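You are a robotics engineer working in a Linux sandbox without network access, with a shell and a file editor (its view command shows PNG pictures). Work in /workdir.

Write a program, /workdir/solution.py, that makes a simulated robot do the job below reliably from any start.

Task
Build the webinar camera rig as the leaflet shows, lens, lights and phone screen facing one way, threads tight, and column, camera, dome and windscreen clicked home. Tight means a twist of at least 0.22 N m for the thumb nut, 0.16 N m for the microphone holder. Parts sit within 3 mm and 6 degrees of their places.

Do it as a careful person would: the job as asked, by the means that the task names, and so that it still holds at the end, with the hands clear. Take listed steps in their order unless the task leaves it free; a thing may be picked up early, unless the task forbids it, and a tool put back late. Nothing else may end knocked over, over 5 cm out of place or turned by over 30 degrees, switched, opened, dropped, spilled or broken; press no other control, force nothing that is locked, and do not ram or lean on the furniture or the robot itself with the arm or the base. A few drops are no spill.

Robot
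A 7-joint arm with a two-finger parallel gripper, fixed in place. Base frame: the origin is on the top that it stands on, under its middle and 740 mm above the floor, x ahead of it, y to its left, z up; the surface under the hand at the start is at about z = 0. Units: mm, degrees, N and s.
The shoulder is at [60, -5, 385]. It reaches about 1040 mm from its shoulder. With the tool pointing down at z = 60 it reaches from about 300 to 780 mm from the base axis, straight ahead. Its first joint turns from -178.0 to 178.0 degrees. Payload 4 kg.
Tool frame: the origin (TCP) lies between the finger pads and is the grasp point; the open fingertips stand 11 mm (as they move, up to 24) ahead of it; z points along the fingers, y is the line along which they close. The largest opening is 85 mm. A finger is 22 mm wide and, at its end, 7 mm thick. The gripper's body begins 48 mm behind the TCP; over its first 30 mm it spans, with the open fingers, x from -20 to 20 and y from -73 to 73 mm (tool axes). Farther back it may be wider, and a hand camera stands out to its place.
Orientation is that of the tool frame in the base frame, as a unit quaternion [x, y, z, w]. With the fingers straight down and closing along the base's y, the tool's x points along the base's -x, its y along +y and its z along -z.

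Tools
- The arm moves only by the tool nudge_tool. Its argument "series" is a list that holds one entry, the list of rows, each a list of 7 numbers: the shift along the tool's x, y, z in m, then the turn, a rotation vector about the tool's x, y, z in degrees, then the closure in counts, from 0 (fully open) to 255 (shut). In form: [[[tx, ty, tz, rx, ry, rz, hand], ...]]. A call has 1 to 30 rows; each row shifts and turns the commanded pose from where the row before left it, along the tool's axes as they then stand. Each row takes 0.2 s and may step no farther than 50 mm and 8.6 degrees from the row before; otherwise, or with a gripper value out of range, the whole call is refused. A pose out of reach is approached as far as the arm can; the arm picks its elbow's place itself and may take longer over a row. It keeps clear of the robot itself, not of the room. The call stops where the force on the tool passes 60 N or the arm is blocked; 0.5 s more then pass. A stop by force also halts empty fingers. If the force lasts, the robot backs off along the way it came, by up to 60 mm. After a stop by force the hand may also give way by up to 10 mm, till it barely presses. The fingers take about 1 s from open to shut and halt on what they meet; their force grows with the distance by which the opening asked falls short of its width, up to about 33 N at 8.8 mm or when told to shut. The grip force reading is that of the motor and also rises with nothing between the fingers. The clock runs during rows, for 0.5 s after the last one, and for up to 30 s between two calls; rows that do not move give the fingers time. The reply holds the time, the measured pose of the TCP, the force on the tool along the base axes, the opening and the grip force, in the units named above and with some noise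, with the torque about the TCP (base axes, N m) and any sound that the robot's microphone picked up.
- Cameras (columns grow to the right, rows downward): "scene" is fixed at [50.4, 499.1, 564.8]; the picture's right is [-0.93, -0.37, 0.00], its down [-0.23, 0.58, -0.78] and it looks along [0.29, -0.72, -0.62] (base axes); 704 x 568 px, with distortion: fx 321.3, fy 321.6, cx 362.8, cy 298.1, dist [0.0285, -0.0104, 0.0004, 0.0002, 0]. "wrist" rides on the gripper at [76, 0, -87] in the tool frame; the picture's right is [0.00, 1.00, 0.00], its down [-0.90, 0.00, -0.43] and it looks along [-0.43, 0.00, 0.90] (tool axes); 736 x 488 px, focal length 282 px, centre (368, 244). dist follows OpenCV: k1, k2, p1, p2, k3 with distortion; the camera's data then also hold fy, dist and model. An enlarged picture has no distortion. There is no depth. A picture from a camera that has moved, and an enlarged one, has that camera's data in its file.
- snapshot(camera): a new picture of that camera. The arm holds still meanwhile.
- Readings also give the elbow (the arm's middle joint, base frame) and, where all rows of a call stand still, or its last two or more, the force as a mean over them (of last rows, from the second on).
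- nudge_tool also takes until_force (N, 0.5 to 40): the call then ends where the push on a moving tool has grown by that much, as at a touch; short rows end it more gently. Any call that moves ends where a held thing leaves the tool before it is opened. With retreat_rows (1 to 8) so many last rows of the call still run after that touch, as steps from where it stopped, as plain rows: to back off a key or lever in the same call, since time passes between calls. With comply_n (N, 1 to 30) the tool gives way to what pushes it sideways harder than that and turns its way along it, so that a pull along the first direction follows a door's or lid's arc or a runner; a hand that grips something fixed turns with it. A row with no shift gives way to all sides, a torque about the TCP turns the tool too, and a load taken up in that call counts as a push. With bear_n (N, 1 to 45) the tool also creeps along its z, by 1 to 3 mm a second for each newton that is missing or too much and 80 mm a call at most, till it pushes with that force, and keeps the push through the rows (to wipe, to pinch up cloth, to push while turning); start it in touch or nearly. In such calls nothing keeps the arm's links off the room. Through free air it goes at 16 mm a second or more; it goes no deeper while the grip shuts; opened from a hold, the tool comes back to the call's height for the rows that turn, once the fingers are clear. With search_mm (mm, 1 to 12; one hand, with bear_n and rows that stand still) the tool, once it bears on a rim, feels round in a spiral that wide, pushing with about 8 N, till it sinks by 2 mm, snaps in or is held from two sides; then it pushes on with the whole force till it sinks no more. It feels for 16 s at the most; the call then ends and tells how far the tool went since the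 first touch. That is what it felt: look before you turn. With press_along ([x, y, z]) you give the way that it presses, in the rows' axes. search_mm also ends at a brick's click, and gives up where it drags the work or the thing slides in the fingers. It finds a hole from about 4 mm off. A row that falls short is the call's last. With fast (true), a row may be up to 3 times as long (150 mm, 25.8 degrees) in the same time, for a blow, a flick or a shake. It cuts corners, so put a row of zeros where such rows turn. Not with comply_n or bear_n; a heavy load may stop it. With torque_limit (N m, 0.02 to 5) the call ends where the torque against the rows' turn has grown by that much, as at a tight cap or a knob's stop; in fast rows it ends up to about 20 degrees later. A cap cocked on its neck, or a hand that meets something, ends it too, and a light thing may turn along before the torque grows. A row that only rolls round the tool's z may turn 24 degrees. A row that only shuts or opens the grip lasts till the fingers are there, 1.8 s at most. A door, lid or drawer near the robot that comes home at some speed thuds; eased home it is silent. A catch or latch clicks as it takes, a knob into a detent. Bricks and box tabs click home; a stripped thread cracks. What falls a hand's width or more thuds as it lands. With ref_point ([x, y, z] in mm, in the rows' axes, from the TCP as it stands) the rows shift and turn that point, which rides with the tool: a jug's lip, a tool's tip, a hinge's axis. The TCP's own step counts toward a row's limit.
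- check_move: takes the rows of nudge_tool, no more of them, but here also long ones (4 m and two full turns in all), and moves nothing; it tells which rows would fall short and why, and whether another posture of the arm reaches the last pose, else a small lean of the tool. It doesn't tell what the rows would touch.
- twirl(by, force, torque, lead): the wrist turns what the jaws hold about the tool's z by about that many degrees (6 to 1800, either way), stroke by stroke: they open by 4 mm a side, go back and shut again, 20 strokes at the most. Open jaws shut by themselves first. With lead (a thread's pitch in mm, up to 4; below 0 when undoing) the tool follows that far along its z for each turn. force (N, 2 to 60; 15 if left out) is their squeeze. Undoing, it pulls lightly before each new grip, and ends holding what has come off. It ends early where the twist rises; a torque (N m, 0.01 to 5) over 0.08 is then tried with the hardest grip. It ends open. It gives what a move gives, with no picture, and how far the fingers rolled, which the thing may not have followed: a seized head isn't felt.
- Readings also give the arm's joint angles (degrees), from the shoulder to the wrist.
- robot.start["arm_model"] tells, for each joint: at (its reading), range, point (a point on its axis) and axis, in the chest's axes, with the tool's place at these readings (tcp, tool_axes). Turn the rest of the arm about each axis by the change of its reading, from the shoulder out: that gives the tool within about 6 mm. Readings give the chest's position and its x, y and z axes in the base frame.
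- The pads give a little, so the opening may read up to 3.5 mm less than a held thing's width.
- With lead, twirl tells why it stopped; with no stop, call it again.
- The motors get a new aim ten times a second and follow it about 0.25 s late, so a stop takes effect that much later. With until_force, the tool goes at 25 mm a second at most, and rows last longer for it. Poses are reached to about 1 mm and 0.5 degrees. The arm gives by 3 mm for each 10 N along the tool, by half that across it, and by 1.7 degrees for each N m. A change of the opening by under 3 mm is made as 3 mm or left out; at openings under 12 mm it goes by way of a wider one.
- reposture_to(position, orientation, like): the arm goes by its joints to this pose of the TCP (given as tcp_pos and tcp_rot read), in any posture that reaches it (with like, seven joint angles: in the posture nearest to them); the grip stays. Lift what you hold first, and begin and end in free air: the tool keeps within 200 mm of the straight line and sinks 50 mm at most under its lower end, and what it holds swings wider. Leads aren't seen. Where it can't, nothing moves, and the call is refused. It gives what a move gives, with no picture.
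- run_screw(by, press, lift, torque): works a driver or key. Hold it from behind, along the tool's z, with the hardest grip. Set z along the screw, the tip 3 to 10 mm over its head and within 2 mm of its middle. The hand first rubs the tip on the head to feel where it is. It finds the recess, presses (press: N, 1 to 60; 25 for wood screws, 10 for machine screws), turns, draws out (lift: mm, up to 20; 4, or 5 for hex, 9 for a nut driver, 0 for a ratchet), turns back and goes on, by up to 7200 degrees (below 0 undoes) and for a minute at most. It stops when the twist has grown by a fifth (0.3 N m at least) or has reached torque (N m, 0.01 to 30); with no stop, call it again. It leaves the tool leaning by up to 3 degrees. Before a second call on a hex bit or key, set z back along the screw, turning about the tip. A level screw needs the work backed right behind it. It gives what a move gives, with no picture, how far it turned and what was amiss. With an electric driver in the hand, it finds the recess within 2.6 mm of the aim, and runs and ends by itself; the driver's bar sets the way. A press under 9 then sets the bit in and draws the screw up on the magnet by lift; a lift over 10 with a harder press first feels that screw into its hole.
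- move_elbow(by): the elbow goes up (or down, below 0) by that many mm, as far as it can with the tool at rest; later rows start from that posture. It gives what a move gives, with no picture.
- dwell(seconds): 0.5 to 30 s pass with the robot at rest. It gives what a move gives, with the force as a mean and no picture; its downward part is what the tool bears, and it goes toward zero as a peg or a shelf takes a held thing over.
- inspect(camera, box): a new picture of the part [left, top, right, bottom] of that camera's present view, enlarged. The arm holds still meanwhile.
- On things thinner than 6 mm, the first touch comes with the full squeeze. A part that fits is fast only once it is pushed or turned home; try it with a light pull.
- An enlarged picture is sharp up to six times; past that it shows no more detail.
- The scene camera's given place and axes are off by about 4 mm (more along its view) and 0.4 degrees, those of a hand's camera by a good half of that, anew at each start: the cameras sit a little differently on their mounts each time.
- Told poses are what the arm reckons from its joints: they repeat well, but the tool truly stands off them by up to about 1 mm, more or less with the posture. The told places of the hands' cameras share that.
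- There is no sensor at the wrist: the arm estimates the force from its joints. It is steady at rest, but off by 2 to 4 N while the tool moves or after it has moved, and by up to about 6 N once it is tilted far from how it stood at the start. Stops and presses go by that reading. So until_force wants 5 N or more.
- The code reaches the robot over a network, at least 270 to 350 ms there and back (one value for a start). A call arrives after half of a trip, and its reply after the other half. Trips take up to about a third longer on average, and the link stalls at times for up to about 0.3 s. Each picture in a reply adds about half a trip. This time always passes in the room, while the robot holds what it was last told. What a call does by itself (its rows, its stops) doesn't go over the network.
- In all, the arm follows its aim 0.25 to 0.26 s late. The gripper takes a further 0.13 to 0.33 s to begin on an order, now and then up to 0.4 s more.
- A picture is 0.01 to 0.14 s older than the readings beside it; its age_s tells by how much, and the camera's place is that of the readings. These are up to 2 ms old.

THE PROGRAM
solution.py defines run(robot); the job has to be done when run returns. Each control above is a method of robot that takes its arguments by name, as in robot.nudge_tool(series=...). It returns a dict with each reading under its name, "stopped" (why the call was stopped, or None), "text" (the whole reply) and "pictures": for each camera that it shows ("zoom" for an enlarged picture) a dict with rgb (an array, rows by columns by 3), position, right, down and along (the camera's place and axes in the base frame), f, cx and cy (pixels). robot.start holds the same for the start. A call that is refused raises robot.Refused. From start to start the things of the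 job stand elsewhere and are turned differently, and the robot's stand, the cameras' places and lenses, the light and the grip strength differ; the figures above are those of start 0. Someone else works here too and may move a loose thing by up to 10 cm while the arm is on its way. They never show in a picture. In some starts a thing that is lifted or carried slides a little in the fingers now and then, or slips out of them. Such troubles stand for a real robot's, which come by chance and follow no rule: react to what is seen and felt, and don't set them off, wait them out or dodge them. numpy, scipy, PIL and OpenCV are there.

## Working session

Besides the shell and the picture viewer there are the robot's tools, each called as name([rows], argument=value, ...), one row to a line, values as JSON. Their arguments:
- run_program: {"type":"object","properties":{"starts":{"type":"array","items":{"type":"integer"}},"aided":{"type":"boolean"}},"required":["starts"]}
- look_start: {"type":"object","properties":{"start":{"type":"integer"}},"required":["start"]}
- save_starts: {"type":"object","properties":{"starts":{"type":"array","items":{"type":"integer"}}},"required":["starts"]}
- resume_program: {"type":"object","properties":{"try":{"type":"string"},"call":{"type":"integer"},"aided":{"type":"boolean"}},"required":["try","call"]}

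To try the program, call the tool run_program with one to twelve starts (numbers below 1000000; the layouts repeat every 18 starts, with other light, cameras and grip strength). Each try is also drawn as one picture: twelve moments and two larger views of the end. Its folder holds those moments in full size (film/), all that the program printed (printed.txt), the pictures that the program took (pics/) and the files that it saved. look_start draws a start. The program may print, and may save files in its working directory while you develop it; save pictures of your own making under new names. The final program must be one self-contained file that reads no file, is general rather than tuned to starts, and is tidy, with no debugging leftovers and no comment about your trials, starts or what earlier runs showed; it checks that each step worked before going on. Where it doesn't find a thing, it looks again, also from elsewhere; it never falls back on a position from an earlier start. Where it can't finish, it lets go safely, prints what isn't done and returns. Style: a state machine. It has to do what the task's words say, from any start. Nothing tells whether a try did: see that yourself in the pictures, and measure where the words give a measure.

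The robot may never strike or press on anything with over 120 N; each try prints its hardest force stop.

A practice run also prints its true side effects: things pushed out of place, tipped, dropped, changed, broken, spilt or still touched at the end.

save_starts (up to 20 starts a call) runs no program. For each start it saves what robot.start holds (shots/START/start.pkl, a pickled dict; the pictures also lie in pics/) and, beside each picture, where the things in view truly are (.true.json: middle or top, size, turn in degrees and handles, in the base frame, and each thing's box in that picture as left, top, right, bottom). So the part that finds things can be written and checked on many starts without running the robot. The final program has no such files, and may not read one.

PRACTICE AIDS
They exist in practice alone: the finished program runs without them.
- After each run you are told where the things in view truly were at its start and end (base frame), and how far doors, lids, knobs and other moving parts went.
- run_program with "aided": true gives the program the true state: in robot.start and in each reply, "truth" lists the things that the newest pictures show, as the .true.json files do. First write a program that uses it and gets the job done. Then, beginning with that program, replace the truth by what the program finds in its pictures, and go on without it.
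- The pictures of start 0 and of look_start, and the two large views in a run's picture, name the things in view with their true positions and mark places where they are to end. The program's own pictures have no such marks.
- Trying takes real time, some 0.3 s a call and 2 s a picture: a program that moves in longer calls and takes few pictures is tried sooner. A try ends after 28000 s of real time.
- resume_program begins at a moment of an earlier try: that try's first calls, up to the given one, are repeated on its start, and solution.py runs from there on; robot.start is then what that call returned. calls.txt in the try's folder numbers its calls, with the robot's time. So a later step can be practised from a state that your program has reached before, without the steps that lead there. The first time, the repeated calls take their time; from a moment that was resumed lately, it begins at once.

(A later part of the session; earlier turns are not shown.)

```bash
cd /workdir && cat src/j_*.py src/k_*.py
```

```text
# ----------------------------------------------------------- finding things

def tilts(*degrees):
    return [np.array([np.sin(a), 0, np.cos(a)]) for a in np.radians(degrees)]


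ANY_WAY_UP = [X, -X, Y, -Y, Z, -Z, *sphere_points(30)]
# For each kind: the paint that gives it away, and its directions that may point up when it lies about.
CLUES = {
    "holder": ("teal", tilts(0, 25, 90, 155, 180)), "column": (None, tilts(0, 86)),
    "crossbar": ("blue", [Z, -Z]), "washer": ("white", tilts(0, 25, 90)), "nut": ("orange", tilts(0, 25, 90)),
    "camera": ("black", ANY_WAY_UP), "dome": ("red", tilts(0, 70, 90, 110, 180)), "light": ("black", ANY_WAY_UP),
    "diffuser": ("cream", [Z, Y, X]), "cradle": ("green", ANY_WAY_UP), "microphone": (None, tilts(0, 70, 90, 105, 180)),
    "phone": (None, [Z, Y, -Y]), "windscreen": ("yellow", tilts(0, 25, 70, 90, 110, 180)),
}
COARSE_TO_FINE = [(4, 5), (4, 4), (2.5, 3), (2.5, 3), (2.5, 2), (1.5, 2), (1.5, 1.5), (1.5, 1)]
FINE = [(1.5, 2), (1.5, 1.5), (1.5, 1), (0.8, 1), (0.8, 0.7), (0.8, 0.5), (0.8, 0.3)]


class Relief:
    """A height map of the desk with the known things on it."""

    CELL, CORNER, SIZE = 2.0, np.array([-600, -300]), (300, 600)

    def __init__(self, board, things):
        self.to_board = inverse(board)
        heights = np.zeros(self.SIZE, np.float32)
        for shape, T in [(MAT, board), *things]:
            own = np.zeros_like(heights)
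            points = apply(self.to_board @ T, shape.cloud)
            cells = np.clip(((points[:, :2] - self.CORNER) / self.CELL).round().astype(int), 0, np.array(self.SIZE[::-1]) - 1)
            np.maximum.at(own, (cells[:, 1], cells[:, 0]), points[:, 2])
            span = int(shape.skin_gap / self.CELL) + 2 | 1
            heights = np.maximum(heights, cv2.morphologyEx(own, cv2.MORPH_CLOSE, np.ones((span, span))))
        self.low, self.high = cv2.erode(heights, np.ones((3, 3))), cv2.dilate(heights, np.ones((3, 3)))

    def under(self, points, heights):
        cells = (apply(self.to_board, points)[..., :2] - self.CORNER) / self.CELL
        return sample(heights, cells)

    def rest(self, shape, turns, spots, most):
        """Up to so many poses that are turned so, have their middles over the spots, and lie on what is there."""
        turns = moved(turns, -apply(turns, shape.middle[None])[:, 0] * (1, 1, 0))
        points = apply(turns, shape.edge[::len(shape.edge) // 40 + 1])
        random, found = np.random.default_rng(0), []
        for spot in spots * (1, 1, 0):
            pick = random.permutation(len(turns))[:most // len(spots) + 1]
            heights = np.max(self.under(points[pick] + spot, self.low) - points[pick, :, 2], 1)
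            found.append(moved(turns[pick], spot + heights[:, None] * Z))
        return np.concatenate(found)

    def misfit(self, shape, poses):
        """A penalty for poses that sink into what is there, or float over it."""
        points = apply(poses, shape.edge[::len(shape.edge) // 70 + 1])
        sunk = np.clip(self.under(points, self.low) - points[..., 2] - 1.5, 0, 10).mean(1)
        afloat = np.clip((points[..., 2] - self.under(points, self.high)).min(1) - 3, 0, 15)
        return 0.25 * sunk + 0.015 * afloat


def mat_grey(view, board, usual):
    """The mat's colour in a view, which tells its exposure and its cast."""
    pixels = np.dstack(np.meshgrid(*(np.arange(6, n, 12) for n in view.size))).reshape(-1, 2)
    pixels = pixels[view.free[pixels[:, 1], pixels[:, 0]] > 0]
    tones = np.log(cv2.blur(view.rgb, (5, 5))[pixels[:, 1], pixels[:, 0]] + 4.0)
    spots = np.abs(apply(inverse(board @ shift(0, 45)), view.on_plane(pixels, BOARD_TOP))[:, :2])
    on_mat = np.all(np.abs(apply(inverse(board), view.on_plane(pixels, BOARD_TOP))[:, :2]) < BOARD_HALF, 1)
    on_mat &= np.any(spots > (140, 90), 1)
    casts = tones - tones.mean(1, keepdims=True)
    if usual is not None:
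        on_mat &= np.linalg.norm(casts - usual, axis=1) < 0.08
    if on_mat.sum() < 150:
        return (USUAL_CAST if usual is None else usual) + np.percentile(tones.mean(1), 55)
    return np.median(casts[on_mat], 0) + np.percentile(tones[on_mat].mean(1), 60)


USUAL_CAST = np.array([0.13, 0.0, -0.13])


def votes_for(paint, points, evidence):
    """How much the views speak for the paint at each point."""
    votes = shown = 0
    for e in evidence:
        local = apply(inverse(e.view.camera), points)
        flat = (local[:, :2] / np.maximum(local[:, 2:], 1)).T[:, :, None].astype(np.float32)
        reads = np.hstack([[e.read((paint,), 4, part), e.read("open", 0, part)] for part in np.array_split(flat, 8, 1)])
        votes, shown = votes + (reads[0] * reads[1])[:, 0], shown + reads[1, :, 0]
    return votes / (shown + 0.7)


def search(kind, evidence, relief, spots, seeds=(), blockers=()):
    """The likeliest pose of a part that rests at one of the spots, and its agreement with the pictures."""
    shape, (paint, ups) = SHAPES[kind], CLUES[kind]
    spots = np.column_stack([spots[:, :2], relief.under(spots[None], relief.low)[0]])
    spots[(spots[:, 2] > 24) & (spots[:, 2] < 140), 2] = 24
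    if paint:
        middles = spots + Z * np.clip(np.min(shape.high - shape.low) / 1.5, 0, 22)
        votes = votes_for(paint, middles, evidence)
        if kind == "light":
            votes = np.maximum(votes, votes_for("lamp", middles, evidence) - 0.3)
        spots = spots[np.argsort(-votes)[:int(shape.radius ** 2 / (3 if paint == "black" else 12)) + 25]]
    turns = standings(ups, np.clip(700 / shape.radius, 9, 24), shape.round)
    poses = relief.rest(shape, turns, spots, 160000)
    poses = poses[np.argsort(-scores(shape, poses, evidence, 4, stride=3))[:12000]]
    rate, upright = rating(shape, evidence, relief), poses[:, 2, 2] > 0.95
    poses = np.concatenate([distinct(shape, group, rate(group, 4), count, 0.3 * shape.radius)
                            for group, count in ((poses[upright][:1000], 8), (poses[~upright][:4000], 28)) if len(group)])
    poses, merits = evolve(shape, poses, rate, COARSE_TO_FINE)
    poses = np.array([*distinct(shape, poses, merits, 8, 0.2 * shape.radius), *seeds])
    poses, merits = evolve(shape, poses, rate, FINE)
    rivals = [*distinct(shape, poses, merits, 3, 0.2 * shape.radius), *half_turns(shape, poses[merits.argmax()]) * 2]
    poses, merits = evolve(shape, np.array(rivals), rate, COARSE_TO_FINE[2:5] + FINE)
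    rivals = distinct(shape, poses[merits > merits.max() - 0.4], merits[merits > merits.max() - 0.4], 6, 0.2 * shape.radius)
    views = [e.view for e in evidence]
    fits = np.array([refine(shape, T, views, (1.5, 1), leeway(1.5, 4), blockers=blockers, most=200) for T in rivals])
    T = fits[np.argmax(supports(shape, fits, views, blockers) + 0.25 * rate(fits, 1.5))]
    T = refine(shape, T, views, (1, 0.7), leeway(1.5, 4), blockers=blockers)
    return T, agreement(shape, T, views, blockers)


def rating(shape, evidence, relief):
    return lambda poses, blur: scores(shape, poses, evidence, blur) - relief.misfit(shape, poses) + 0.02 * poses[:, 2, 2]


def half_turns(shape, T):
    """The poses that look much like this one."""
    centre = pose(None, shape.skin.mean(0))
    return [T @ centre @ turn(axis, 180) @ inverse(centre) for axis in ([X] if shape.round else [X, Y, Z])]


def straightened(picture):
    """A picture of the fixed camera as a view without distortion."""
    if "dist" in picture:
        lens, plain = (np.array([[picture["f"], 0, picture["cx"] - 0.5], [0, fy, picture["cy"] - 0.5], [0, 0, 1]])
                       for fy in (picture["fy"], picture["f"]))
        picture = dict(picture, rgb=cv2.undistort(picture["rgb"], lens, np.array(picture["dist"], float), None, plain))
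    return View(picture, None, None, Mount())


ON_THE_LEVEL = np.diag([1, 1, 0, 0, 0, 1.0])
LANDMARKS = [(SHAPES["crossbar"], HOMES["crossbar"][0]), (SHAPES["base"], BASE_ON_BOARD), (RACK, np.eye(4))]


def find_board(views, near=None):
    """The board's pose and its score, by the crossbar, the base, the mat and the rack on it."""
    def rate(boards, blur):
        return sum(scores(shape, boards @ T, evidence, blur) for shape, T in [*LANDMARKS, (MAT, np.eye(4))])

    if near is not None:
        evidence = [Evidence(v, mat_grey(v, near, None), np.linalg.norm(v.eye - near[:3, 3])) for v in views]
        boards, merits = evolve(SHAPES["base"], np.array([near] * 4), rate, [(6, 9), (6, 6), *COARSE_TO_FINE], ON_THE_LEVEL)
        return boards[merits.argmax()], merits.max()
    evidence = [Evidence(v, USUAL_CAST + np.log(np.median(v.rgb) + 4), 600) for v in views]
    spots = np.array([(x, y, 25) for x in range(-900, 901, 10) for y in range(-900, 901, 10) if 200 < np.hypot(x, y) < 950])
    spots = spots[np.argsort(-votes_for("blue", spots, evidence))[:350]] - 5 * Z
    bars = (pose(None, spots)[:, None] @ turn(Z, np.arange(0, 360, 6))).reshape(-1, 4, 4)
    boards = bars @ inverse(HOMES["crossbar"][0])
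    boards = boards[np.argsort(-scores(SHAPES["crossbar"], bars, evidence, 9, stride=3))[:3000]]
    boards = distinct(SHAPES["base"], boards, rate(boards, 9), 12, 40)
    boards, merits = evolve(SHAPES["base"], boards, rate, [(9, 9), (9, 7), (6, 6), (6, 4), (4, 4), (4, 3)], ON_THE_LEVEL)
    return boards[merits.argmax()], merits.max()


def find_leaflet(evidence, middle, extent):
    """The leaflet's pose and its score; it stands within some mm of a pose of its lower edge."""
    shape, offsets = SHAPES["leaflet"], np.arange(-extent, extent + 1, 15)
    places = np.array([middle @ shift(x, y) for x in offsets for y in offsets])
    poses = (places[:, None] @ turn(Z, np.arange(-45, 46, 5)) @ LEAFLET_LEAN).reshape(-1, 4, 4)

    def rate(tried, blur):
        return scores(shape, tried, evidence, blur)

    poses = distinct(shape, poses, scores(shape, poses, evidence, 9, stride=2), 5, 30)
    poses, merits = evolve(shape, poses, rate, [(9, 10), (9, 7), (6, 6), (6, 4), (4, 4), (4, 3)], ON_THE_LEVEL)
    return poses[merits.argmax()], merits.max()


# ------------------------------------------------------- what is known so far

KIT = ["crossbar", "phone", "diffuser", "diffuser", "washer", "holder", "nut", "windscreen", "dome", "cradle",
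       "camera", "light", "light", "column", "microphone"]
# Stretches of the desk in the board's frame: middle, half size, and the distance and number of looks they take.
ZONES = {"left": ((-290, 0), (200, 220), 480, 3), "middle": ((0, 0), (170, 220), 430, 2),
         "right": ((280, 0), (190, 220), 460, 3)}
USUAL_SIDE = {"phone": "right", "diffuser": "right", "light": "right", "cradle": "right"}
LEAFLET_PLACE = shift(0, 215)
UNSEEN = [(Shape(Box(940, 440, (0, 100), "any"), gap=30, skin_gap=30), np.eye(4)),
          (Shape(Box(70, 12, (0, 145), "any")), HOMES["phone"][0]),
          (Shape(Box(560, (0, 30), (0, 300), "any"), gap=20, skin_gap=20), LEAFLET_PLACE @ shift(0, -15) @ LEAFLET_LEAN)]
LEAFLET_AND_RIM = Shape(Box(444, (0, 2), (-10, 318), "paper"), gap=100, skin_gap=100)
AT_HOME = 0.3  # the least score of a part in the rack
GLIMPSED, SEEN = 0.37, 0.47  # the least agreement of a fit from afar and from near
OVER_ALL_PARTS = 170


class Thing:
    def __init__(self, kind):
        self.kind, self.pose, self.views, self.shunned = kind, None, [], collections.Counter()
        self.last_seen, self.searches = None, 0
        self.racked = self.offered = self.clicked = self.tight = False

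    @property
    def shape(self):
        return SHAPES[self.kind]

    @property
    def middle(self):
        return apply(self.pose, self.shape.middle)

    def frame(self, margin):
        return apply(self.pose, self.shape.box(margin))

    def doubt(self):
        """Has it looked at afresh before it is taken."""
        self.views, self.racked, self.offered = [], False, False

    def lose(self):
        self.pose, self.last_seen = None, self.middle

    def shun(self, move):
        """Makes the way of taking it that went wrong less likely next time."""
        self.shunned[move.index] += 5


class Bench:
    """Where the board and all things stand, and the ways of finding that out."""

    def __init__(self, arm):
        self.arm, self.board, self.cast = arm, None, None
        self.base, self.leaflet = Thing("base"), Thing("leaflet")
        self.parts = [Thing(kind) for kind in KIT]

    def standing(self, *but):
        things = [t for t in (self.base, self.leaflet, *self.parts) if t.pose is not None and t not in but]
        return [(RACK, self.board)] + [(t.shape, t.pose) for t in things]

    def room(self, *but):
        return Room(self.board, self.standing(*but))

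    def relief(self, thing, level):
        """The relief of all else that reaches down to some height."""
        others = self.standing(self.leaflet, thing)
        return Relief(self.board, [(shape, T) for shape, T in others if apply(T, shape.box())[:, 2].min() < level])

    def evidence(self, views, point):
        return [Evidence(v, mat_grey(v, self.board, self.cast), np.linalg.norm(v.eye - point)) for v in views]

    def go_and_look(self, room, points, distance, earlier=(), tiles=1):
        """A picture of the points from a side that is unlike the earlier ones."""
        floor = OVER_ALL_PARTS if any(t.pose is None for t in self.parts) else 0
        for farther, steepest in ((1, 50), (1.3, 65), (1.7, 65)):
            tools = choose_vantage(self.arm, room, points, farther * distance, [v.eye for v in earlier], steepest)
            for tool in itertools.islice(tools, 5):
                if self.arm.travel(tool, room, floor=floor):
                    return self.arm.photograph(points, tiles)
        raise NoWay("no place to look from")

    def look_over(self, zone, room):
        middle, half, distance, count = ZONES[zone]
        points, views = apply(self.board, np.r_[middle, 25] + CORNERS * np.r_[half, 25] * (0.88, 0.88, 1)), []
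        for _ in range(count):
            views.append(self.go_and_look(room, points, distance, views, tiles=2))
        return views

    def scene(self):
        return straightened(self.arm.call("snapshot", camera="scene")["pictures"]["scene"])

    def place_board(self):
        """Finds the board roughly, from where the hand is and if need be from around there."""
        arm, pictures = self.arm, self.arm.robot.start["pictures"]
        views, start = [straightened(pictures["scene"]), View(pictures["wrist"], arm.tool, arm.opening, arm.mount)], arm.tool
        for swivel in (25, -25, None):
            self.board, merit = find_board(views)
            if merit > 1.2:
                return
            if swivel:
                arm.straight(turn(Z, swivel) @ moved(start, 60 * Z))
                views = [self.scene(), arm.photograph()]
        raise Trouble("the board isn't to be seen")

    def survey(self):
        self.place_board()
        arm, unseen = self.arm, Room(self.board, [(shape, self.board @ T) for shape, T in UNSEEN])
        order = sorted(ZONES, key=lambda z: ZONES[z][0][0], reverse=apply(inverse(self.board), arm.tool[:3, 3])[0] > 0)
        seen, wide = {}, []
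        for zone in order:
            seen[zone] = self.look_over(zone, unseen)
            wide.append(self.scene())
            if zone == "middle":
                wide.append(self.go_and_look(unseen, apply(self.board @ LEAFLET_PLACE, CORNERS * (330, 90, 120) + (0, 50, 120)), 480))
        self.take_stock(seen, wide)
        if any(t.pose is None for t in self.parts):
            self.look_everywhere()

    def take_stock(self, seen, wide):
        views = sum(seen.values(), [])
        self.arm.mount.set(rough_mount(views))
        self.board = calibrate(views, find_board(views[::2], self.board)[0], LANDMARKS)
        greys = np.array([mat_grey(v, self.board, None) for v in views])
        self.cast = np.median(greys - greys.mean(1, keepdims=True), 0)
        self.base.pose = self.board @ BASE_ON_BOARD
        place = self.board @ LEAFLET_PLACE
        rough = find_leaflet(self.evidence(wide, place[:3, 3]), place, 150)[0]
        self.leaflet.pose = refine(self.leaflet.shape, rough, views + wide, (12, 8, 5, 3), leeway([15, 15, 4], [2, 2, 5]))
        self.identify({side: seen[side] + seen["middle"] for side in ("left", "right")})

    def follow_leaflet(self):
        shape, before = self.leaflet.shape, self.leaflet.pose
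        evidence = self.evidence([self.scene()], self.leaflet.middle)
        T, merit = find_leaflet(evidence, before @ inverse(LEAFLET_LEAN), 105)
        far = np.linalg.norm(apply(T, shape.box()) - self.leaflet.frame(0), axis=1).max() > 25
        if far and merit > max(0.8, scores(shape, before[None], evidence, 6)[0] + 0.25):
            self.leaflet.pose = T

    def identify(self, seen):
        """Looks for every missing part in the views of the board's sides, on its usual side first."""
        evidence = {side: self.evidence(views, apply(self.board, (*ZONES[side][0], 20))) for side, views in seen.items()}
        for usual, thing, side in itertools.product((True, False), self.parts, seen):
            if thing.pose is None and usual == (USUAL_SIDE.get(thing.kind, "left") == side):
                xs = np.sign(ZONES[side][0][0]) * np.arange(-20, 520, 6)
                spots = apply(self.board, list(itertools.product(xs, range(-220, 240, 6), [0])))
                if thing.last_seen is not None and thing.searches % 2:
                    spots = spots[np.linalg.norm((spots - thing.last_seen)[:, :2], axis=1) > 30]
                self.seek(thing, evidence[side], spots)

    def explain(self, evidence, *but):
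        for e in evidence:
            e.forget()
            for shape, T in [(MAT, self.board), (STAND, np.eye(4)), (LEAFLET_AND_RIM, self.leaflet.pose), *self.standing(*but)]:
                flat = shape in (MAT, self.base.shape) or (shape is SHAPES["crossbar"] and T[2, 3] > 100)
                e.explain(shape, T, filled=not flat)

    def seek(self, thing, evidence, spots):
        """Looks for a part where the kit keeps it, then on all the spots."""
        self.explain(evidence, thing)
        shape, taken = thing.shape, [t.middle for t in (self.base, *self.parts) if t.pose is not None]
        homes = [T for T in self.board @ np.reshape(HOMES.get(thing.kind, []), (-1, 4, 4))
                 if np.linalg.norm(apply(T, shape.middle) - taken, axis=1).min() > 15]
        if thing.kind in RACKED and homes:
            merits = scores(shape, np.array(homes), evidence, 1.5)
            if merits.max() > AT_HOME:
                thing.pose, thing.merit, thing.racked = homes[merits.argmax()], merits.max(), True
                return
        behind = apply(inverse(self.leaflet.pose @ inverse(LEAFLET_LEAN)), spots)
        spots = spots[((np.abs(behind[:, 0]) > 210) | (behind[:, 1] < 0)) & (STAND.body.distance(spots * (1, 1, 0) + Z) > 5)]
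        levels = [40] + [400] * any(t.pose is not None and t.pose[2, 3] > 100 for t in self.parts)
        T, thing.merit = max((search(thing.kind, evidence, self.relief(thing, level), spots, homes, self.standing(thing))
                              for level in levels), key=lambda found: found[1])
        for e in evidence:
            e.forget()
        if thing.merit > GLIMPSED:
            thing.pose = T

    def examine(self, thing):
        """Looks at a loose part from two or three sides and fits it afresh; it counts as lost if it isn't there."""
        room, guess, frame, views = self.room(), thing.pose, thing.frame(22), []
        relief, middle = self.relief(thing, max(thing.middle[2], 40)), thing.middle
        spots = middle + np.array(list(itertools.product(range(-20, 21, 4), range(-20, 21, 4), [0])))
        try:
            while len(views) < 3:
                views.append(self.go_and_look(room, frame, 190 + thing.shape.radius, views))
                if len(views) > 1:
                    evidence = self.evidence(views, middle)
                    self.explain(evidence, thing)
                    T, thing.merit = search(thing.kind, evidence, relief, spots, [guess], self.standing(thing))
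                    if not GLIMPSED < thing.merit < SEEN + 0.08:
                        break
            if thing.merit > SEEN:
                thing.pose, thing.views = T, views
        finally:
            if not thing.views:
                thing.lose()

    def confirm(self, thing, view):
        """Whether a new view shows the part where it was; its pose gains from that view."""
        others = self.standing(thing)
        T = refine(thing.shape, thing.pose, [view], (3, 2, 1), leeway(1.5, 3), blockers=others)
        thing.merit = agreement(thing.shape, T, [view], others)
        if thing.merit < GLIMPSED or np.linalg.norm(apply(T, thing.shape.middle) - thing.middle) > 4:
            return False
        thing.views = thing.views[-2:] + [view]
        thing.pose = refine(thing.shape, T, thing.views + [view], (1.5, 1, 0.7), leeway(1, 2), thing.pose, others)
        return True

    def track(self, things, view, point, *blockers):
        """Shifts things that hang together to where a view shows them round a point."""
        group = Group([(t.shape, t.pose) for t in things], point, 60)
        change = refine(group, np.eye(4), [view], (2.5, 1.5, 1, 0.7), leeway([1, 1, 0.4], [0.15, 0.15, 0.3]), blockers=blockers)
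        for thing in things:
            thing.pose = change @ thing.pose

    def look_at_seat(self, thing, seat, depth):
        """Fits a part that should be on its seat, or stuck on the way there; tells whether it is to be seen there."""
        views = [self.arm.photograph(thing.frame(12), tiles=2)]
        starts = [seat, thing.pose] + [moved(seat, h * Z) for h in np.arange(4, depth + 3, 4)]
        for _ in range(2):
            views.append(self.go_and_look(self.room(), thing.frame(14), 170 + thing.shape.radius, views, tiles=2))
            T, merit = best_fit(thing.shape, starts, views, leeway([1.5, 1.5, 3], 3), self.standing(thing), np.zeros(3), 0.02)
            thing.merit = merit
            if merit > SEEN:
                thing.pose, thing.views = T, views
                return True
        return False

    def settle(self, thing, seat):
        """Fits a seated part once more, now that its height is known."""
        thing.pose = refine(thing.shape, thing.pose, thing.views, (1, 0.7), leeway([0.7, 0.7, 0.15], [0.5, 0.5, 2]), seat,
                            self.standing(thing), np.zeros(3))
        thing.doubt()

    def look_everywhere(self):
        room = self.room()
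        seen = {zone: self.look_over(zone, room) for zone in ZONES}
        self.identify({side: seen[side] + seen["middle"] for side in ("left", "right")})

    def look_for(self, thing):
        """Looks for a missing part round the place where it was last known, then all over the board."""
        thing.searches += 1
        self.follow_leaflet()
        if thing.last_seen is not None and thing.searches % 3:
            room, near, views = self.room(), np.r_[thing.last_seen[:2], 20], []
            for _ in range(3):
                views.append(self.go_and_look(room, near + CORNERS * (120, 120, 20), 380, views, tiles=2))
            spots = near + np.array(list(itertools.product(range(-135, 136, 5), range(-135, 136, 5), [0])))
            self.seek(thing, self.evidence(views, near), spots)
        if thing.pose is None:
            self.look_everywhere()
```

run_program(starts=[36,37,38,39,40,41])

```text
start 36: the program ran to its end; ended at 1533 s after 649 calls; force stops 0; side effects: none; picture: runs/017_start36/film.png
truly, at the start (base frame, mm): crossbar middle [564.0, 82.0, 29.0], turned 135.0 degrees; thick washer middle [700.0, -50.0, 19.0], turned 135.0 degrees; video light middle [396.0, 141.0, 28.0], turned -115.0 degrees; diffuser middle [421.0, 237.0, 41.0], turned 135.0 degrees; video light middle [331.0, 233.0, 20.0], turned -128.0 degrees; diffuser middle [343.0, 315.0, 41.0], turned 135.0 degrees; pencil microphone middle [769.0, -177.0, 52.0], turned -178.0 degrees; phone cradle middle [276.0, 92.0, 25.0], turned 135.0 degrees; pink phone middle [198.0, 170.0, 75.0], turned 135.0 degrees; square column middle [722.0, -275.0, 23.0], turned -131.0 degrees; thumb nut middle [544.0, -232.0, 17.0], turned 139.0 degrees; small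 camera middle [643.0, -357.0, 36.0], turned 124.0 degrees; signal dome middle [607.0, -249.0, 17.0], turned -82.0 degrees; microphone holder middle [653.0, -166.0, 28.0], turned 106.0 degrees; foam windscreen middle [798.0, -214.0, 29.0], turned -140.0 degrees; rig parts board middle [484.0, 4.0, 15.0], turned 135.0 degrees
truly, at the end (base frame, mm): crossbar middle [442.0, -39.0, 149.0], turned 135.0 degrees; video light middle [502.0, -141.0, 178.0], turned 135.0 degrees; diffuser middle [504.0, -137.0, 197.0], turned 135.0 degrees; video light middle [339.0, 21.0, 178.0], turned 134.0 degrees; diffuser middle [454.0, 160.0, 10.0], turned -91.0 degrees; pencil microphone middle [769.0, -178.0, 52.0], turned -178.0 degrees; phone cradle middle [276.0, 92.0, 25.0], turned 135.0 degrees; pink phone middle [198.0, 170.0, 75.0], turned 135.0 degrees; square column middle [421.0, -60.0, 90.0], turned 45.0 degrees; thumb nut middle [421.0, -60.0, 164.0], turned -138.0 degrees; small camera middle [467.0, -14.0, 169.0], turned 135.0 degrees; signal dome middle [462.0, -19.0, 202.0], turned 116.0 degrees; microphone holder middle [541.0, -61.0, 44.0], turned 130.0 degrees; foam windscreen middle [798.0, -214.0, 29.0], turned -140.0 degrees; rig parts board middle [484.0, 3.0, 15.0], turned 135.0 degrees; rig base middle [453.0, -29.0, 26.0], turned 135.0 degrees
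camera: the part has left the fingers
camera: the part has slipped out
right light: no clear way with the part
right diffuser: no clear way with the part
right diffuser: the arm fell short on its way (None)
right diffuser: there is no way to take the part
right diffuser: there is no way to take the part
right diffuser: there is no way to take the part
right diffuser: there is no way to take the part
right diffuser: there is no way to take the part
right diffuser: there is no way to take the part
right diffuser: there is no way to take the part
right diffuser: there is no way to take the part
right diffuser: there is no way to take the part
right diffuser: there is no way to take the part
right diffuser: there is no way to take the part
Not done: right diffuser, cradle, microphone, phone, windscreen

start 37: the program ran to its end; ended at 1941 s after 796 calls; force stops 3, the hardest at 81 N; side effects: none; picture: runs/017_start37/film.png
truly, at the start (base frame, mm): crossbar middle [290.0, 507.0, 29.0], turned 180.0 degrees; thick washer middle [480.0, 510.0, 19.0], turned 180.0 degrees; video light middle [28.0, 577.0, 17.0], turned -153.0 degrees; diffuser middle [80.0, 515.0, 41.0], turned 180.0 degrees; video light middle [51.0, 390.0, 20.0], turned -12.0 degrees; diffuser middle [-30.0, 515.0, 41.0], turned 180.0 degrees; pencil microphone middle [313.0, 241.0, 52.0], turned 103.0 degrees; phone cradle middle [80.0, 310.0, 25.0], turned 180.0 degrees; pink phone middle [-30.0, 310.0, 75.0], turned 180.0 degrees; square column middle [574.0, 556.0, 19.0], turned 90.0 degrees; thumb nut middle [712.0, 530.0, 10.0], turned 92.0 degrees; small camera middle [716.0, 436.0, 28.0], turned 29.0 degrees; signal dome middle [551.0, 461.0, 17.0],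 turned 70.0 degrees; microphone holder middle [550.0, 357.0, 28.0], turned -140.0 degrees; foam windscreen middle [679.0, 307.0, 29.0], turned -102.0 degrees; rig leaflet middle [365.0, 68.0, 133.0], turned 168.0 degrees
truly, at the end (base frame, mm): crossbar middle [291.0, 336.0, 149.0], turned -180.0 degrees; thick washer middle [291.0, 306.0, 153.0], turned -45.0 degrees; video light middle [176.0, 305.0, 178.0], turned -180.0 degrees; diffuser middle [413.0, 260.0, 22.0], turned 33.0 degrees; video light middle [406.0, 306.0, 178.0], turned -180.0 degrees; diffuser middle [-30.0, 515.0, 41.0], turned 180.0 degrees; pencil microphone middle [313.0, 241.0, 52.0], turned 103.0 degrees; phone cradle middle [80.0, 310.0, 25.0], turned 180.0 degrees; pink phone middle [-30.0, 310.0, 75.0], turned 180.0 degrees; square column middle [291.0, 306.0, 90.0], turned 0.0 degrees; thumb nut middle [291.0, 306.0, 164.0], turned -109.0 degrees; small camera middle [291.0, 371.0, 169.0], turned -180.0 degrees; signal dome middle [291.0, 364.0, 202.0], turned 172.0 degrees; microphone holder middle [376.0, 392.0, 44.0], turned -20.0 degrees; foam windscreen middle [679.0, 307.0, 29.0], turned -102.0 degrees; rig leaflet middle [365.0, 68.0, 133.0], turned 168.0 degrees
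crossbar: the part has left the fingers
crossbar: the part has slipped out
crossbar: the hand met something on its way in
right light: the hand met something on its way in
right light: the part isn't on its seat
left diffuser: no clear way with the part
left diffuser: the part sits 3.4 mm aside, 0.9 mm high and 2.8 degrees askew
left diffuser: the part doesn't go in
left diffuser: the arm fell short on its way (stopped in row 4: the force on the tool passed its limit at 76 N (the readings are from after the stop); the commanded pose is now the measured one)
left diffuser: the arm fell short on its way (stopped in row 4: the force on the tool passed its limit at 81 N (the readings are from after the stop); the commanded pose is now the measured one)
left diffuser: the arm fell short on its way (stopped in row 4: the force on the tool passed its limit at 60 N (the readings are from after the stop); the commanded pose is now the measured one)
left diffuser: the part has left the fingers
left diffuser: the part has slipped out
left diffuser: the fingers closed to 0.0 mm
left diffuser: the fingers closed to 0.0 mm
left diffuser: the part isn't to be seen
left diffuser: no clear way with the part
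left diffuser: no place to put the part down
Not done: left diffuser, right diffuser, cradle, microphone, phone, windscreen

start 38: the program ran to its end; ended at 1887 s after 853 calls; force stops 0; side effects: none; picture: runs/017_start38/film.png
truly, at the start (base frame, mm): crossbar middle [290.0, 457.0, 29.0], turned 180.0 degrees; thick washer middle [480.0, 460.0, 19.0], turned 180.0 degrees; video light middle [80.0, 375.0, 46.0], turned 180.0 degrees; diffuser middle [80.0, 465.0, 41.0], turned 180.0 degrees; video light middle [-116.0, 451.0, 20.0], turned -3.0 degrees; diffuser middle [-30.0, 465.0, 41.0], turned 180.0 degrees; pencil microphone middle [627.0, 448.0, 52.0], turned -73.0 degrees; phone cradle middle [73.0, 292.0, 25.0], turned 135.0 degrees; pink phone middle [-30.0, 260.0, 75.0], turned 180.0 degrees; square column middle [493.0, 217.0, 23.0], turned -174.0 degrees; thumb nut middle [678.0, 417.0, 17.0], turned 22.0 degrees; small camera middle [534.0, 395.0, 36.0], turned -88.0 degrees; signal dome middle [464.0, 170.0, 9.0], turned -1.0 degrees; microphone holder middle [572.0, 194.0, 28.0], turned -93.0 degrees; foam windscreen middle [731.0, 520.0, 18.0], turned 89.0 degrees; rig leaflet middle [361.0, 11.0, 133.0], turned -177.0 degrees
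truly, at the end (base frame, mm): crossbar middle [291.0, 286.0, 149.0], turned 179.0 degrees; video light middle [405.0, 254.0, 178.0], turned 178.0 degrees; diffuser middle [405.0, 259.0, 197.0], turned 178.0 degrees; video light middle [176.0, 257.0, 178.0], turned 179.0 degrees; diffuser middle [181.0, 290.0, 26.0], turned -166.0 degrees; pencil microphone middle [627.0, 448.0, 52.0], turned -73.0 degrees; phone cradle middle [194.0, 464.0, 25.0], turned -150.0 degrees; pink phone middle [-30.0, 260.0, 75.0], turned 180.0 degrees; square column middle [290.0, 255.0, 90.0], turned -1.0 degrees; thumb nut middle [290.0, 255.0, 164.0], turned -150.0 degrees; small camera middle [292.0, 321.0, 169.0], turned 179.0 degrees; signal dome middle [291.0, 314.0, 202.0], turned 165.0 degrees; microphone holder middle [375.0, 340.0, 44.0], turned -144.0 degrees; foam windscreen middle [731.0, 520.0, 18.0], turned 89.0 degrees; rig leaflet middle [361.0, 11.0, 133.0], turned -177.0 degrees; rig base middle [290.0, 300.0, 26.0], turned -180.0 degrees
cradle: no clear way with the part
cradle: no clear way with the part
cradle: no clear way with the part
cradle: no clear way with the part
cradle: the part doesn't go in
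cradle: the part doesn't go in
cradle: no clear way with the part
cradle: the part has moved
cradle: no clear way with the part
cradle: the part doesn't go in
cradle: the part doesn't go in
Not done: cradle, microphone, phone, windscreen

start 39: the program ran to its end; ended at 1565 s after 586 calls; force stops 0; side effects: none; picture: runs/017_start39/film.png
truly, at the start (base frame, mm): crossbar middle [290.0, 457.0, 29.0], turned 180.0 degrees; thick washer middle [480.0, 460.0, 19.0], turned 180.0 degrees; video light middle [106.0, 413.0, 20.0], turned 104.0 degrees; diffuser middle [80.0, 465.0, 41.0], turned 180.0 degrees; video light middle [-109.0, 486.0, 20.0], turned -95.0 degrees; diffuser middle [-30.0, 465.0, 41.0], turned 180.0 degrees; pencil microphone middle [480.0, 324.0, 52.0], turned -69.0 degrees; phone cradle middle [81.0, 308.0, 25.0], turned -42.0 degrees; pink phone middle [-30.0, 260.0, 75.0], turned 180.0 degrees; square column middle [565.0, 481.0, 22.0], turned 124.0 degrees; thumb nut middle [672.0, 252.0, 17.0], turned 136.0 degrees; small camera middle [570.0, 192.0, 36.0], turned 163.0 degrees; signal dome middle [472.0, 192.0, 17.0], turned -114.0 degrees; microphone holder middle [624.0, 521.0, 25.0], turned -86.0 degrees; foam windscreen middle [539.0, 423.0, 29.0], turned 85.0 degrees; rig base middle [290.0, 300.0, 26.0], turned 180.0 degrees
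truly, at the end (base frame, mm): crossbar middle [289.0, 286.0, 149.0], turned -180.0 degrees; thick washer middle [290.0, 255.0, 153.0], turned -90.0 degrees; video light middle [404.0, 256.0, 178.0], turned 180.0 degrees; diffuser middle [352.0, 445.0, 22.0], turned -48.0 degrees; video light middle [174.0, 256.0, 178.0], turned 180.0 degrees; diffuser middle [-30.0, 465.0, 41.0], turned 180.0 degrees; pencil microphone middle [480.0, 324.0, 52.0], turned -69.0 degrees; phone cradle middle [81.0, 308.0, 25.0], turned -42.0 degrees; pink phone middle [-30.0, 260.0, 75.0], turned 180.0 degrees; square column middle [290.0, 256.0, 90.0], turned 0.0 degrees; thumb nut middle [290.0, 256.0, 164.0], turned 170.0 degrees; small camera middle [289.0, 321.0, 169.0], turned 180.0 degrees; signal dome middle [289.0, 314.0, 202.0], turned 155.0 degrees; microphone holder middle [374.0, 341.0, 44.0], turned 155.0 degrees; foam windscreen middle [539.0, 423.0, 29.0], turned 85.0 degrees; rig base middle [290.0, 301.0, 26.0], turned -180.0 degrees
left diffuser: the part doesn't go in
left diffuser: the part sits 5.9 mm aside, -2.3 mm high and 3.2 degrees askew
left diffuser: the part doesn't go in
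left diffuser: there is no way to take the part
left diffuser: there is no way to take the part
left diffuser: there is no way to take the part
left diffuser: there is no way to take the part
left diffuser: there is no way to take the part
left diffuser: there is no way to take the part
left diffuser: there is no way to take the part
left diffuser: there is no way to take the part
left diffuser: there is no way to take the part
Not done: left diffuser, right diffuser, cradle, microphone, phone, windscreen

start 40: the program ran to its end; ended at 1988 s after 926 calls; force stops 5, the hardest at 66 N; side effects: none; picture: runs/017_start40/film.png
truly, at the start (base frame, mm): crossbar middle [507.0, 310.0, 29.0], turned 90.0 degrees; thick washer middle [510.0, 120.0, 19.0], turned 90.0 degrees; video light middle [425.0, 520.0, 46.0], turned 90.0 degrees; diffuser middle [515.0, 520.0, 41.0], turned 90.0 degrees; video light middle [474.0, 687.0, 20.0], turned -84.0 degrees; diffuser middle [515.0, 630.0, 41.0], turned 90.0 degrees; pencil microphone middle [496.0, -86.0, 52.0], turned 115.0 degrees; phone cradle middle [351.0, 528.0, 25.0], turned -42.0 degrees; pink phone middle [310.0, 630.0, 75.0], turned 90.0 degrees; square column middle [331.0, -129.0, 15.0], turned -89.0 degrees; thumb nut middle [570.0, 54.0, 10.0], turned 37.0 degrees; small camera middle [235.0, 35.0, 36.0], turned -128.0 degrees; signal dome middle [400.0, 55.0, 17.0], turned 179.0 degrees; microphone holder middle [408.0, -39.0, 28.0], turned 64.0 degrees; foam windscreen middle [261.0, -46.0, 29.0], turned 71.0 degrees; rig parts board middle [395.0, 310.0, 15.0], turned 90.0 degrees
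truly, at the end (base frame, mm): crossbar middle [336.0, 310.0, 149.0], turned 90.0 degrees; thick washer middle [306.0, 311.0, 153.0], turned -3.0 degrees; video light middle [306.0, 195.0, 178.0], turned 91.0 degrees; diffuser middle [311.0, 194.0, 197.0], turned 91.0 degrees; video light middle [306.0, 425.0, 178.0], turned 91.0 degrees; diffuser middle [310.0, 425.0, 197.0], turned 91.0 degrees; pencil microphone middle [392.0, 225.0, 84.0], turned 90.0 degrees; phone cradle middle [391.0, 390.0, 32.0], turned 90.0 degrees; pink phone middle [387.0, 391.0, 91.0], turned 90.0 degrees; square column middle [306.0, 310.0, 90.0], turned 180.0 degrees; thumb nut middle [306.0, 310.0, 164.0], turned -160.0 degrees; small camera middle [371.0, 310.0, 169.0], turned 90.0 degrees; signal dome middle [364.0, 310.0, 202.0], turned -65.0 degrees; microphone holder middle [391.0, 225.0, 44.0], turned -176.0 degrees; foam windscreen middle [261.0, -46.0, 29.0], turned 71.0 degrees; rig parts board middle [395.0, 310.0, 15.0], turned 90.0 degrees
right light: the part doesn't go in
right light: the part isn't on its seat
right light: the part isn't to be seen
right light: no clear way with the part
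right light: no place to put the part down
cradle: no clear way with the part
cradle: no clear way with the part
cradle: the part has moved
cradle: no clear way with the part
cradle: no clear way with the part
cradle: no clear way with the part
cradle: no clear way with the part
phone: no clear way with the part
phone: the arm fell short on its way (None)
phone: the arm fell short on its way (stopped in row 2: the force on the tool passed its limit at 60 N (the readings are from after the stop); the commanded pose is now the measured one)
phone: the arm fell short on its way (None)
phone: the arm fell short on its way (None)
phone: the arm fell short on its way (stopped in row 2: the force on the tool passed its limit at 60 N (the readings are from after the stop); the commanded pose is now the measured one)
phone: the arm fell short on its way (stopped in row 3: the force on the tool passed its limit at 60 N (the readings are from after the stop); the commanded pose is now the measured one)
phone: the arm fell short on its way (stopped in row 4: the force on the tool passed its limit at 66 N (the readings are from after the stop); the commanded pose is now the measured one)
phone: the arm fell short on its way (stopped in row 4: the force on the tool passed its limit at 60 N (the readings are from after the stop); the commanded pose is now the measured one)
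phone: the part sits 0.4 mm aside, 24.6 mm high and 0.9 degrees askew
phone: the part has moved
phone: the part isn't to be seen
phone: the part isn't to be seen
Not done: phone, windscreen

start 41: the program ran to its end; ended at 1556 s after 721 calls; force stops 0; side effects: none; picture: runs/017_start41/film.png
truly, at the start (base frame, mm): crossbar middle [340.0, 457.0, 29.0], turned 180.0 degrees; thick washer middle [530.0, 460.0, 19.0], turned 180.0 degrees; video light middle [231.0, 221.0, 36.0], turned 5.0 degrees; diffuser middle [130.0, 465.0, 41.0], turned 180.0 degrees; video light middle [81.0, 333.0, 20.0], turned -126.0 degrees; diffuser middle [20.0, 465.0, 41.0], turned 180.0 degrees; pencil microphone middle [681.0, 414.0, 52.0], turned -118.0 degrees; phone cradle middle [69.0, 545.0, 12.0], turned 8.0 degrees; pink phone middle [20.0, 260.0, 75.0], turned 180.0 degrees; square column middle [526.0, 300.0, 23.0], turned 39.0 degrees; thumb nut middle [509.0, 197.0, 17.0], turned -69.0 degrees; small camera middle [592.0, 228.0, 36.0], turned -153.0 degrees; signal dome middle [648.0, 298.0, 17.0], turned 167.0 degrees; microphone holder middle [712.0, 227.0, 28.0], turned -101.0 degrees; foam windscreen middle [692.0, 469.0, 29.0], turned 173.0 degrees; rig base middle [340.0, 300.0, 26.0], turned 180.0 degrees
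truly, at the end (base frame, mm): crossbar middle [340.0, 286.0, 149.0], turned 180.0 degrees; thick washer middle [340.0, 256.0, 153.0], turned -75.0 degrees; video light middle [454.0, 256.0, 178.0], turned 178.0 degrees; diffuser middle [454.0, 261.0, 197.0], turned 178.0 degrees; video light middle [224.0, 255.0, 178.0], turned 180.0 degrees; diffuser middle [223.0, 260.0, 197.0], turned 180.0 degrees; pencil microphone middle [681.0, 414.0, 52.0], turned -118.0 degrees; phone cradle middle [69.0, 545.0, 12.0], turned 8.0 degrees; pink phone middle [20.0, 260.0, 75.0], turned 180.0 degrees; square column middle [340.0, 255.0, 90.0], turned 90.0 degrees; thumb nut middle [340.0, 255.0, 164.0], turned -34.0 degrees; small camera middle [340.0, 321.0, 169.0], turned 180.0 degrees; signal dome middle [340.0, 314.0, 202.0], turned 144.0 degrees; microphone holder middle [425.0, 340.0, 44.0], turned -61.0 degrees; foam windscreen middle [692.0, 469.0, 29.0], turned 173.0 degrees; rig base middle [340.0, 300.0, 26.0], turned -180.0 degrees
crossbar: the part has left the fingers
crossbar: the part has slipped out
crossbar: the part has moved
right diffuser: the part doesn't go in
right diffuser: no clear way with the part
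right diffuser: the arm fell short on its way (None)
right diffuser: the arm fell short on its way (None)
right diffuser: the arm fell short on its way (None)
right diffuser: the arm fell short on its way (None)
right diffuser: the part sits 2.7 mm aside, 9.9 mm high and 1.3 degrees askew
right diffuser: the fingers closed to 0.0 mm
right diffuser: the part isn't to be seen
right diffuser: the part isn't to be seen
right diffuser: the part isn't to be seen
right diffuser: no place to look from
right diffuser: the arm fell short on its way (None)
Not done: right diffuser, cradle, microphone, phone, windscreen
```

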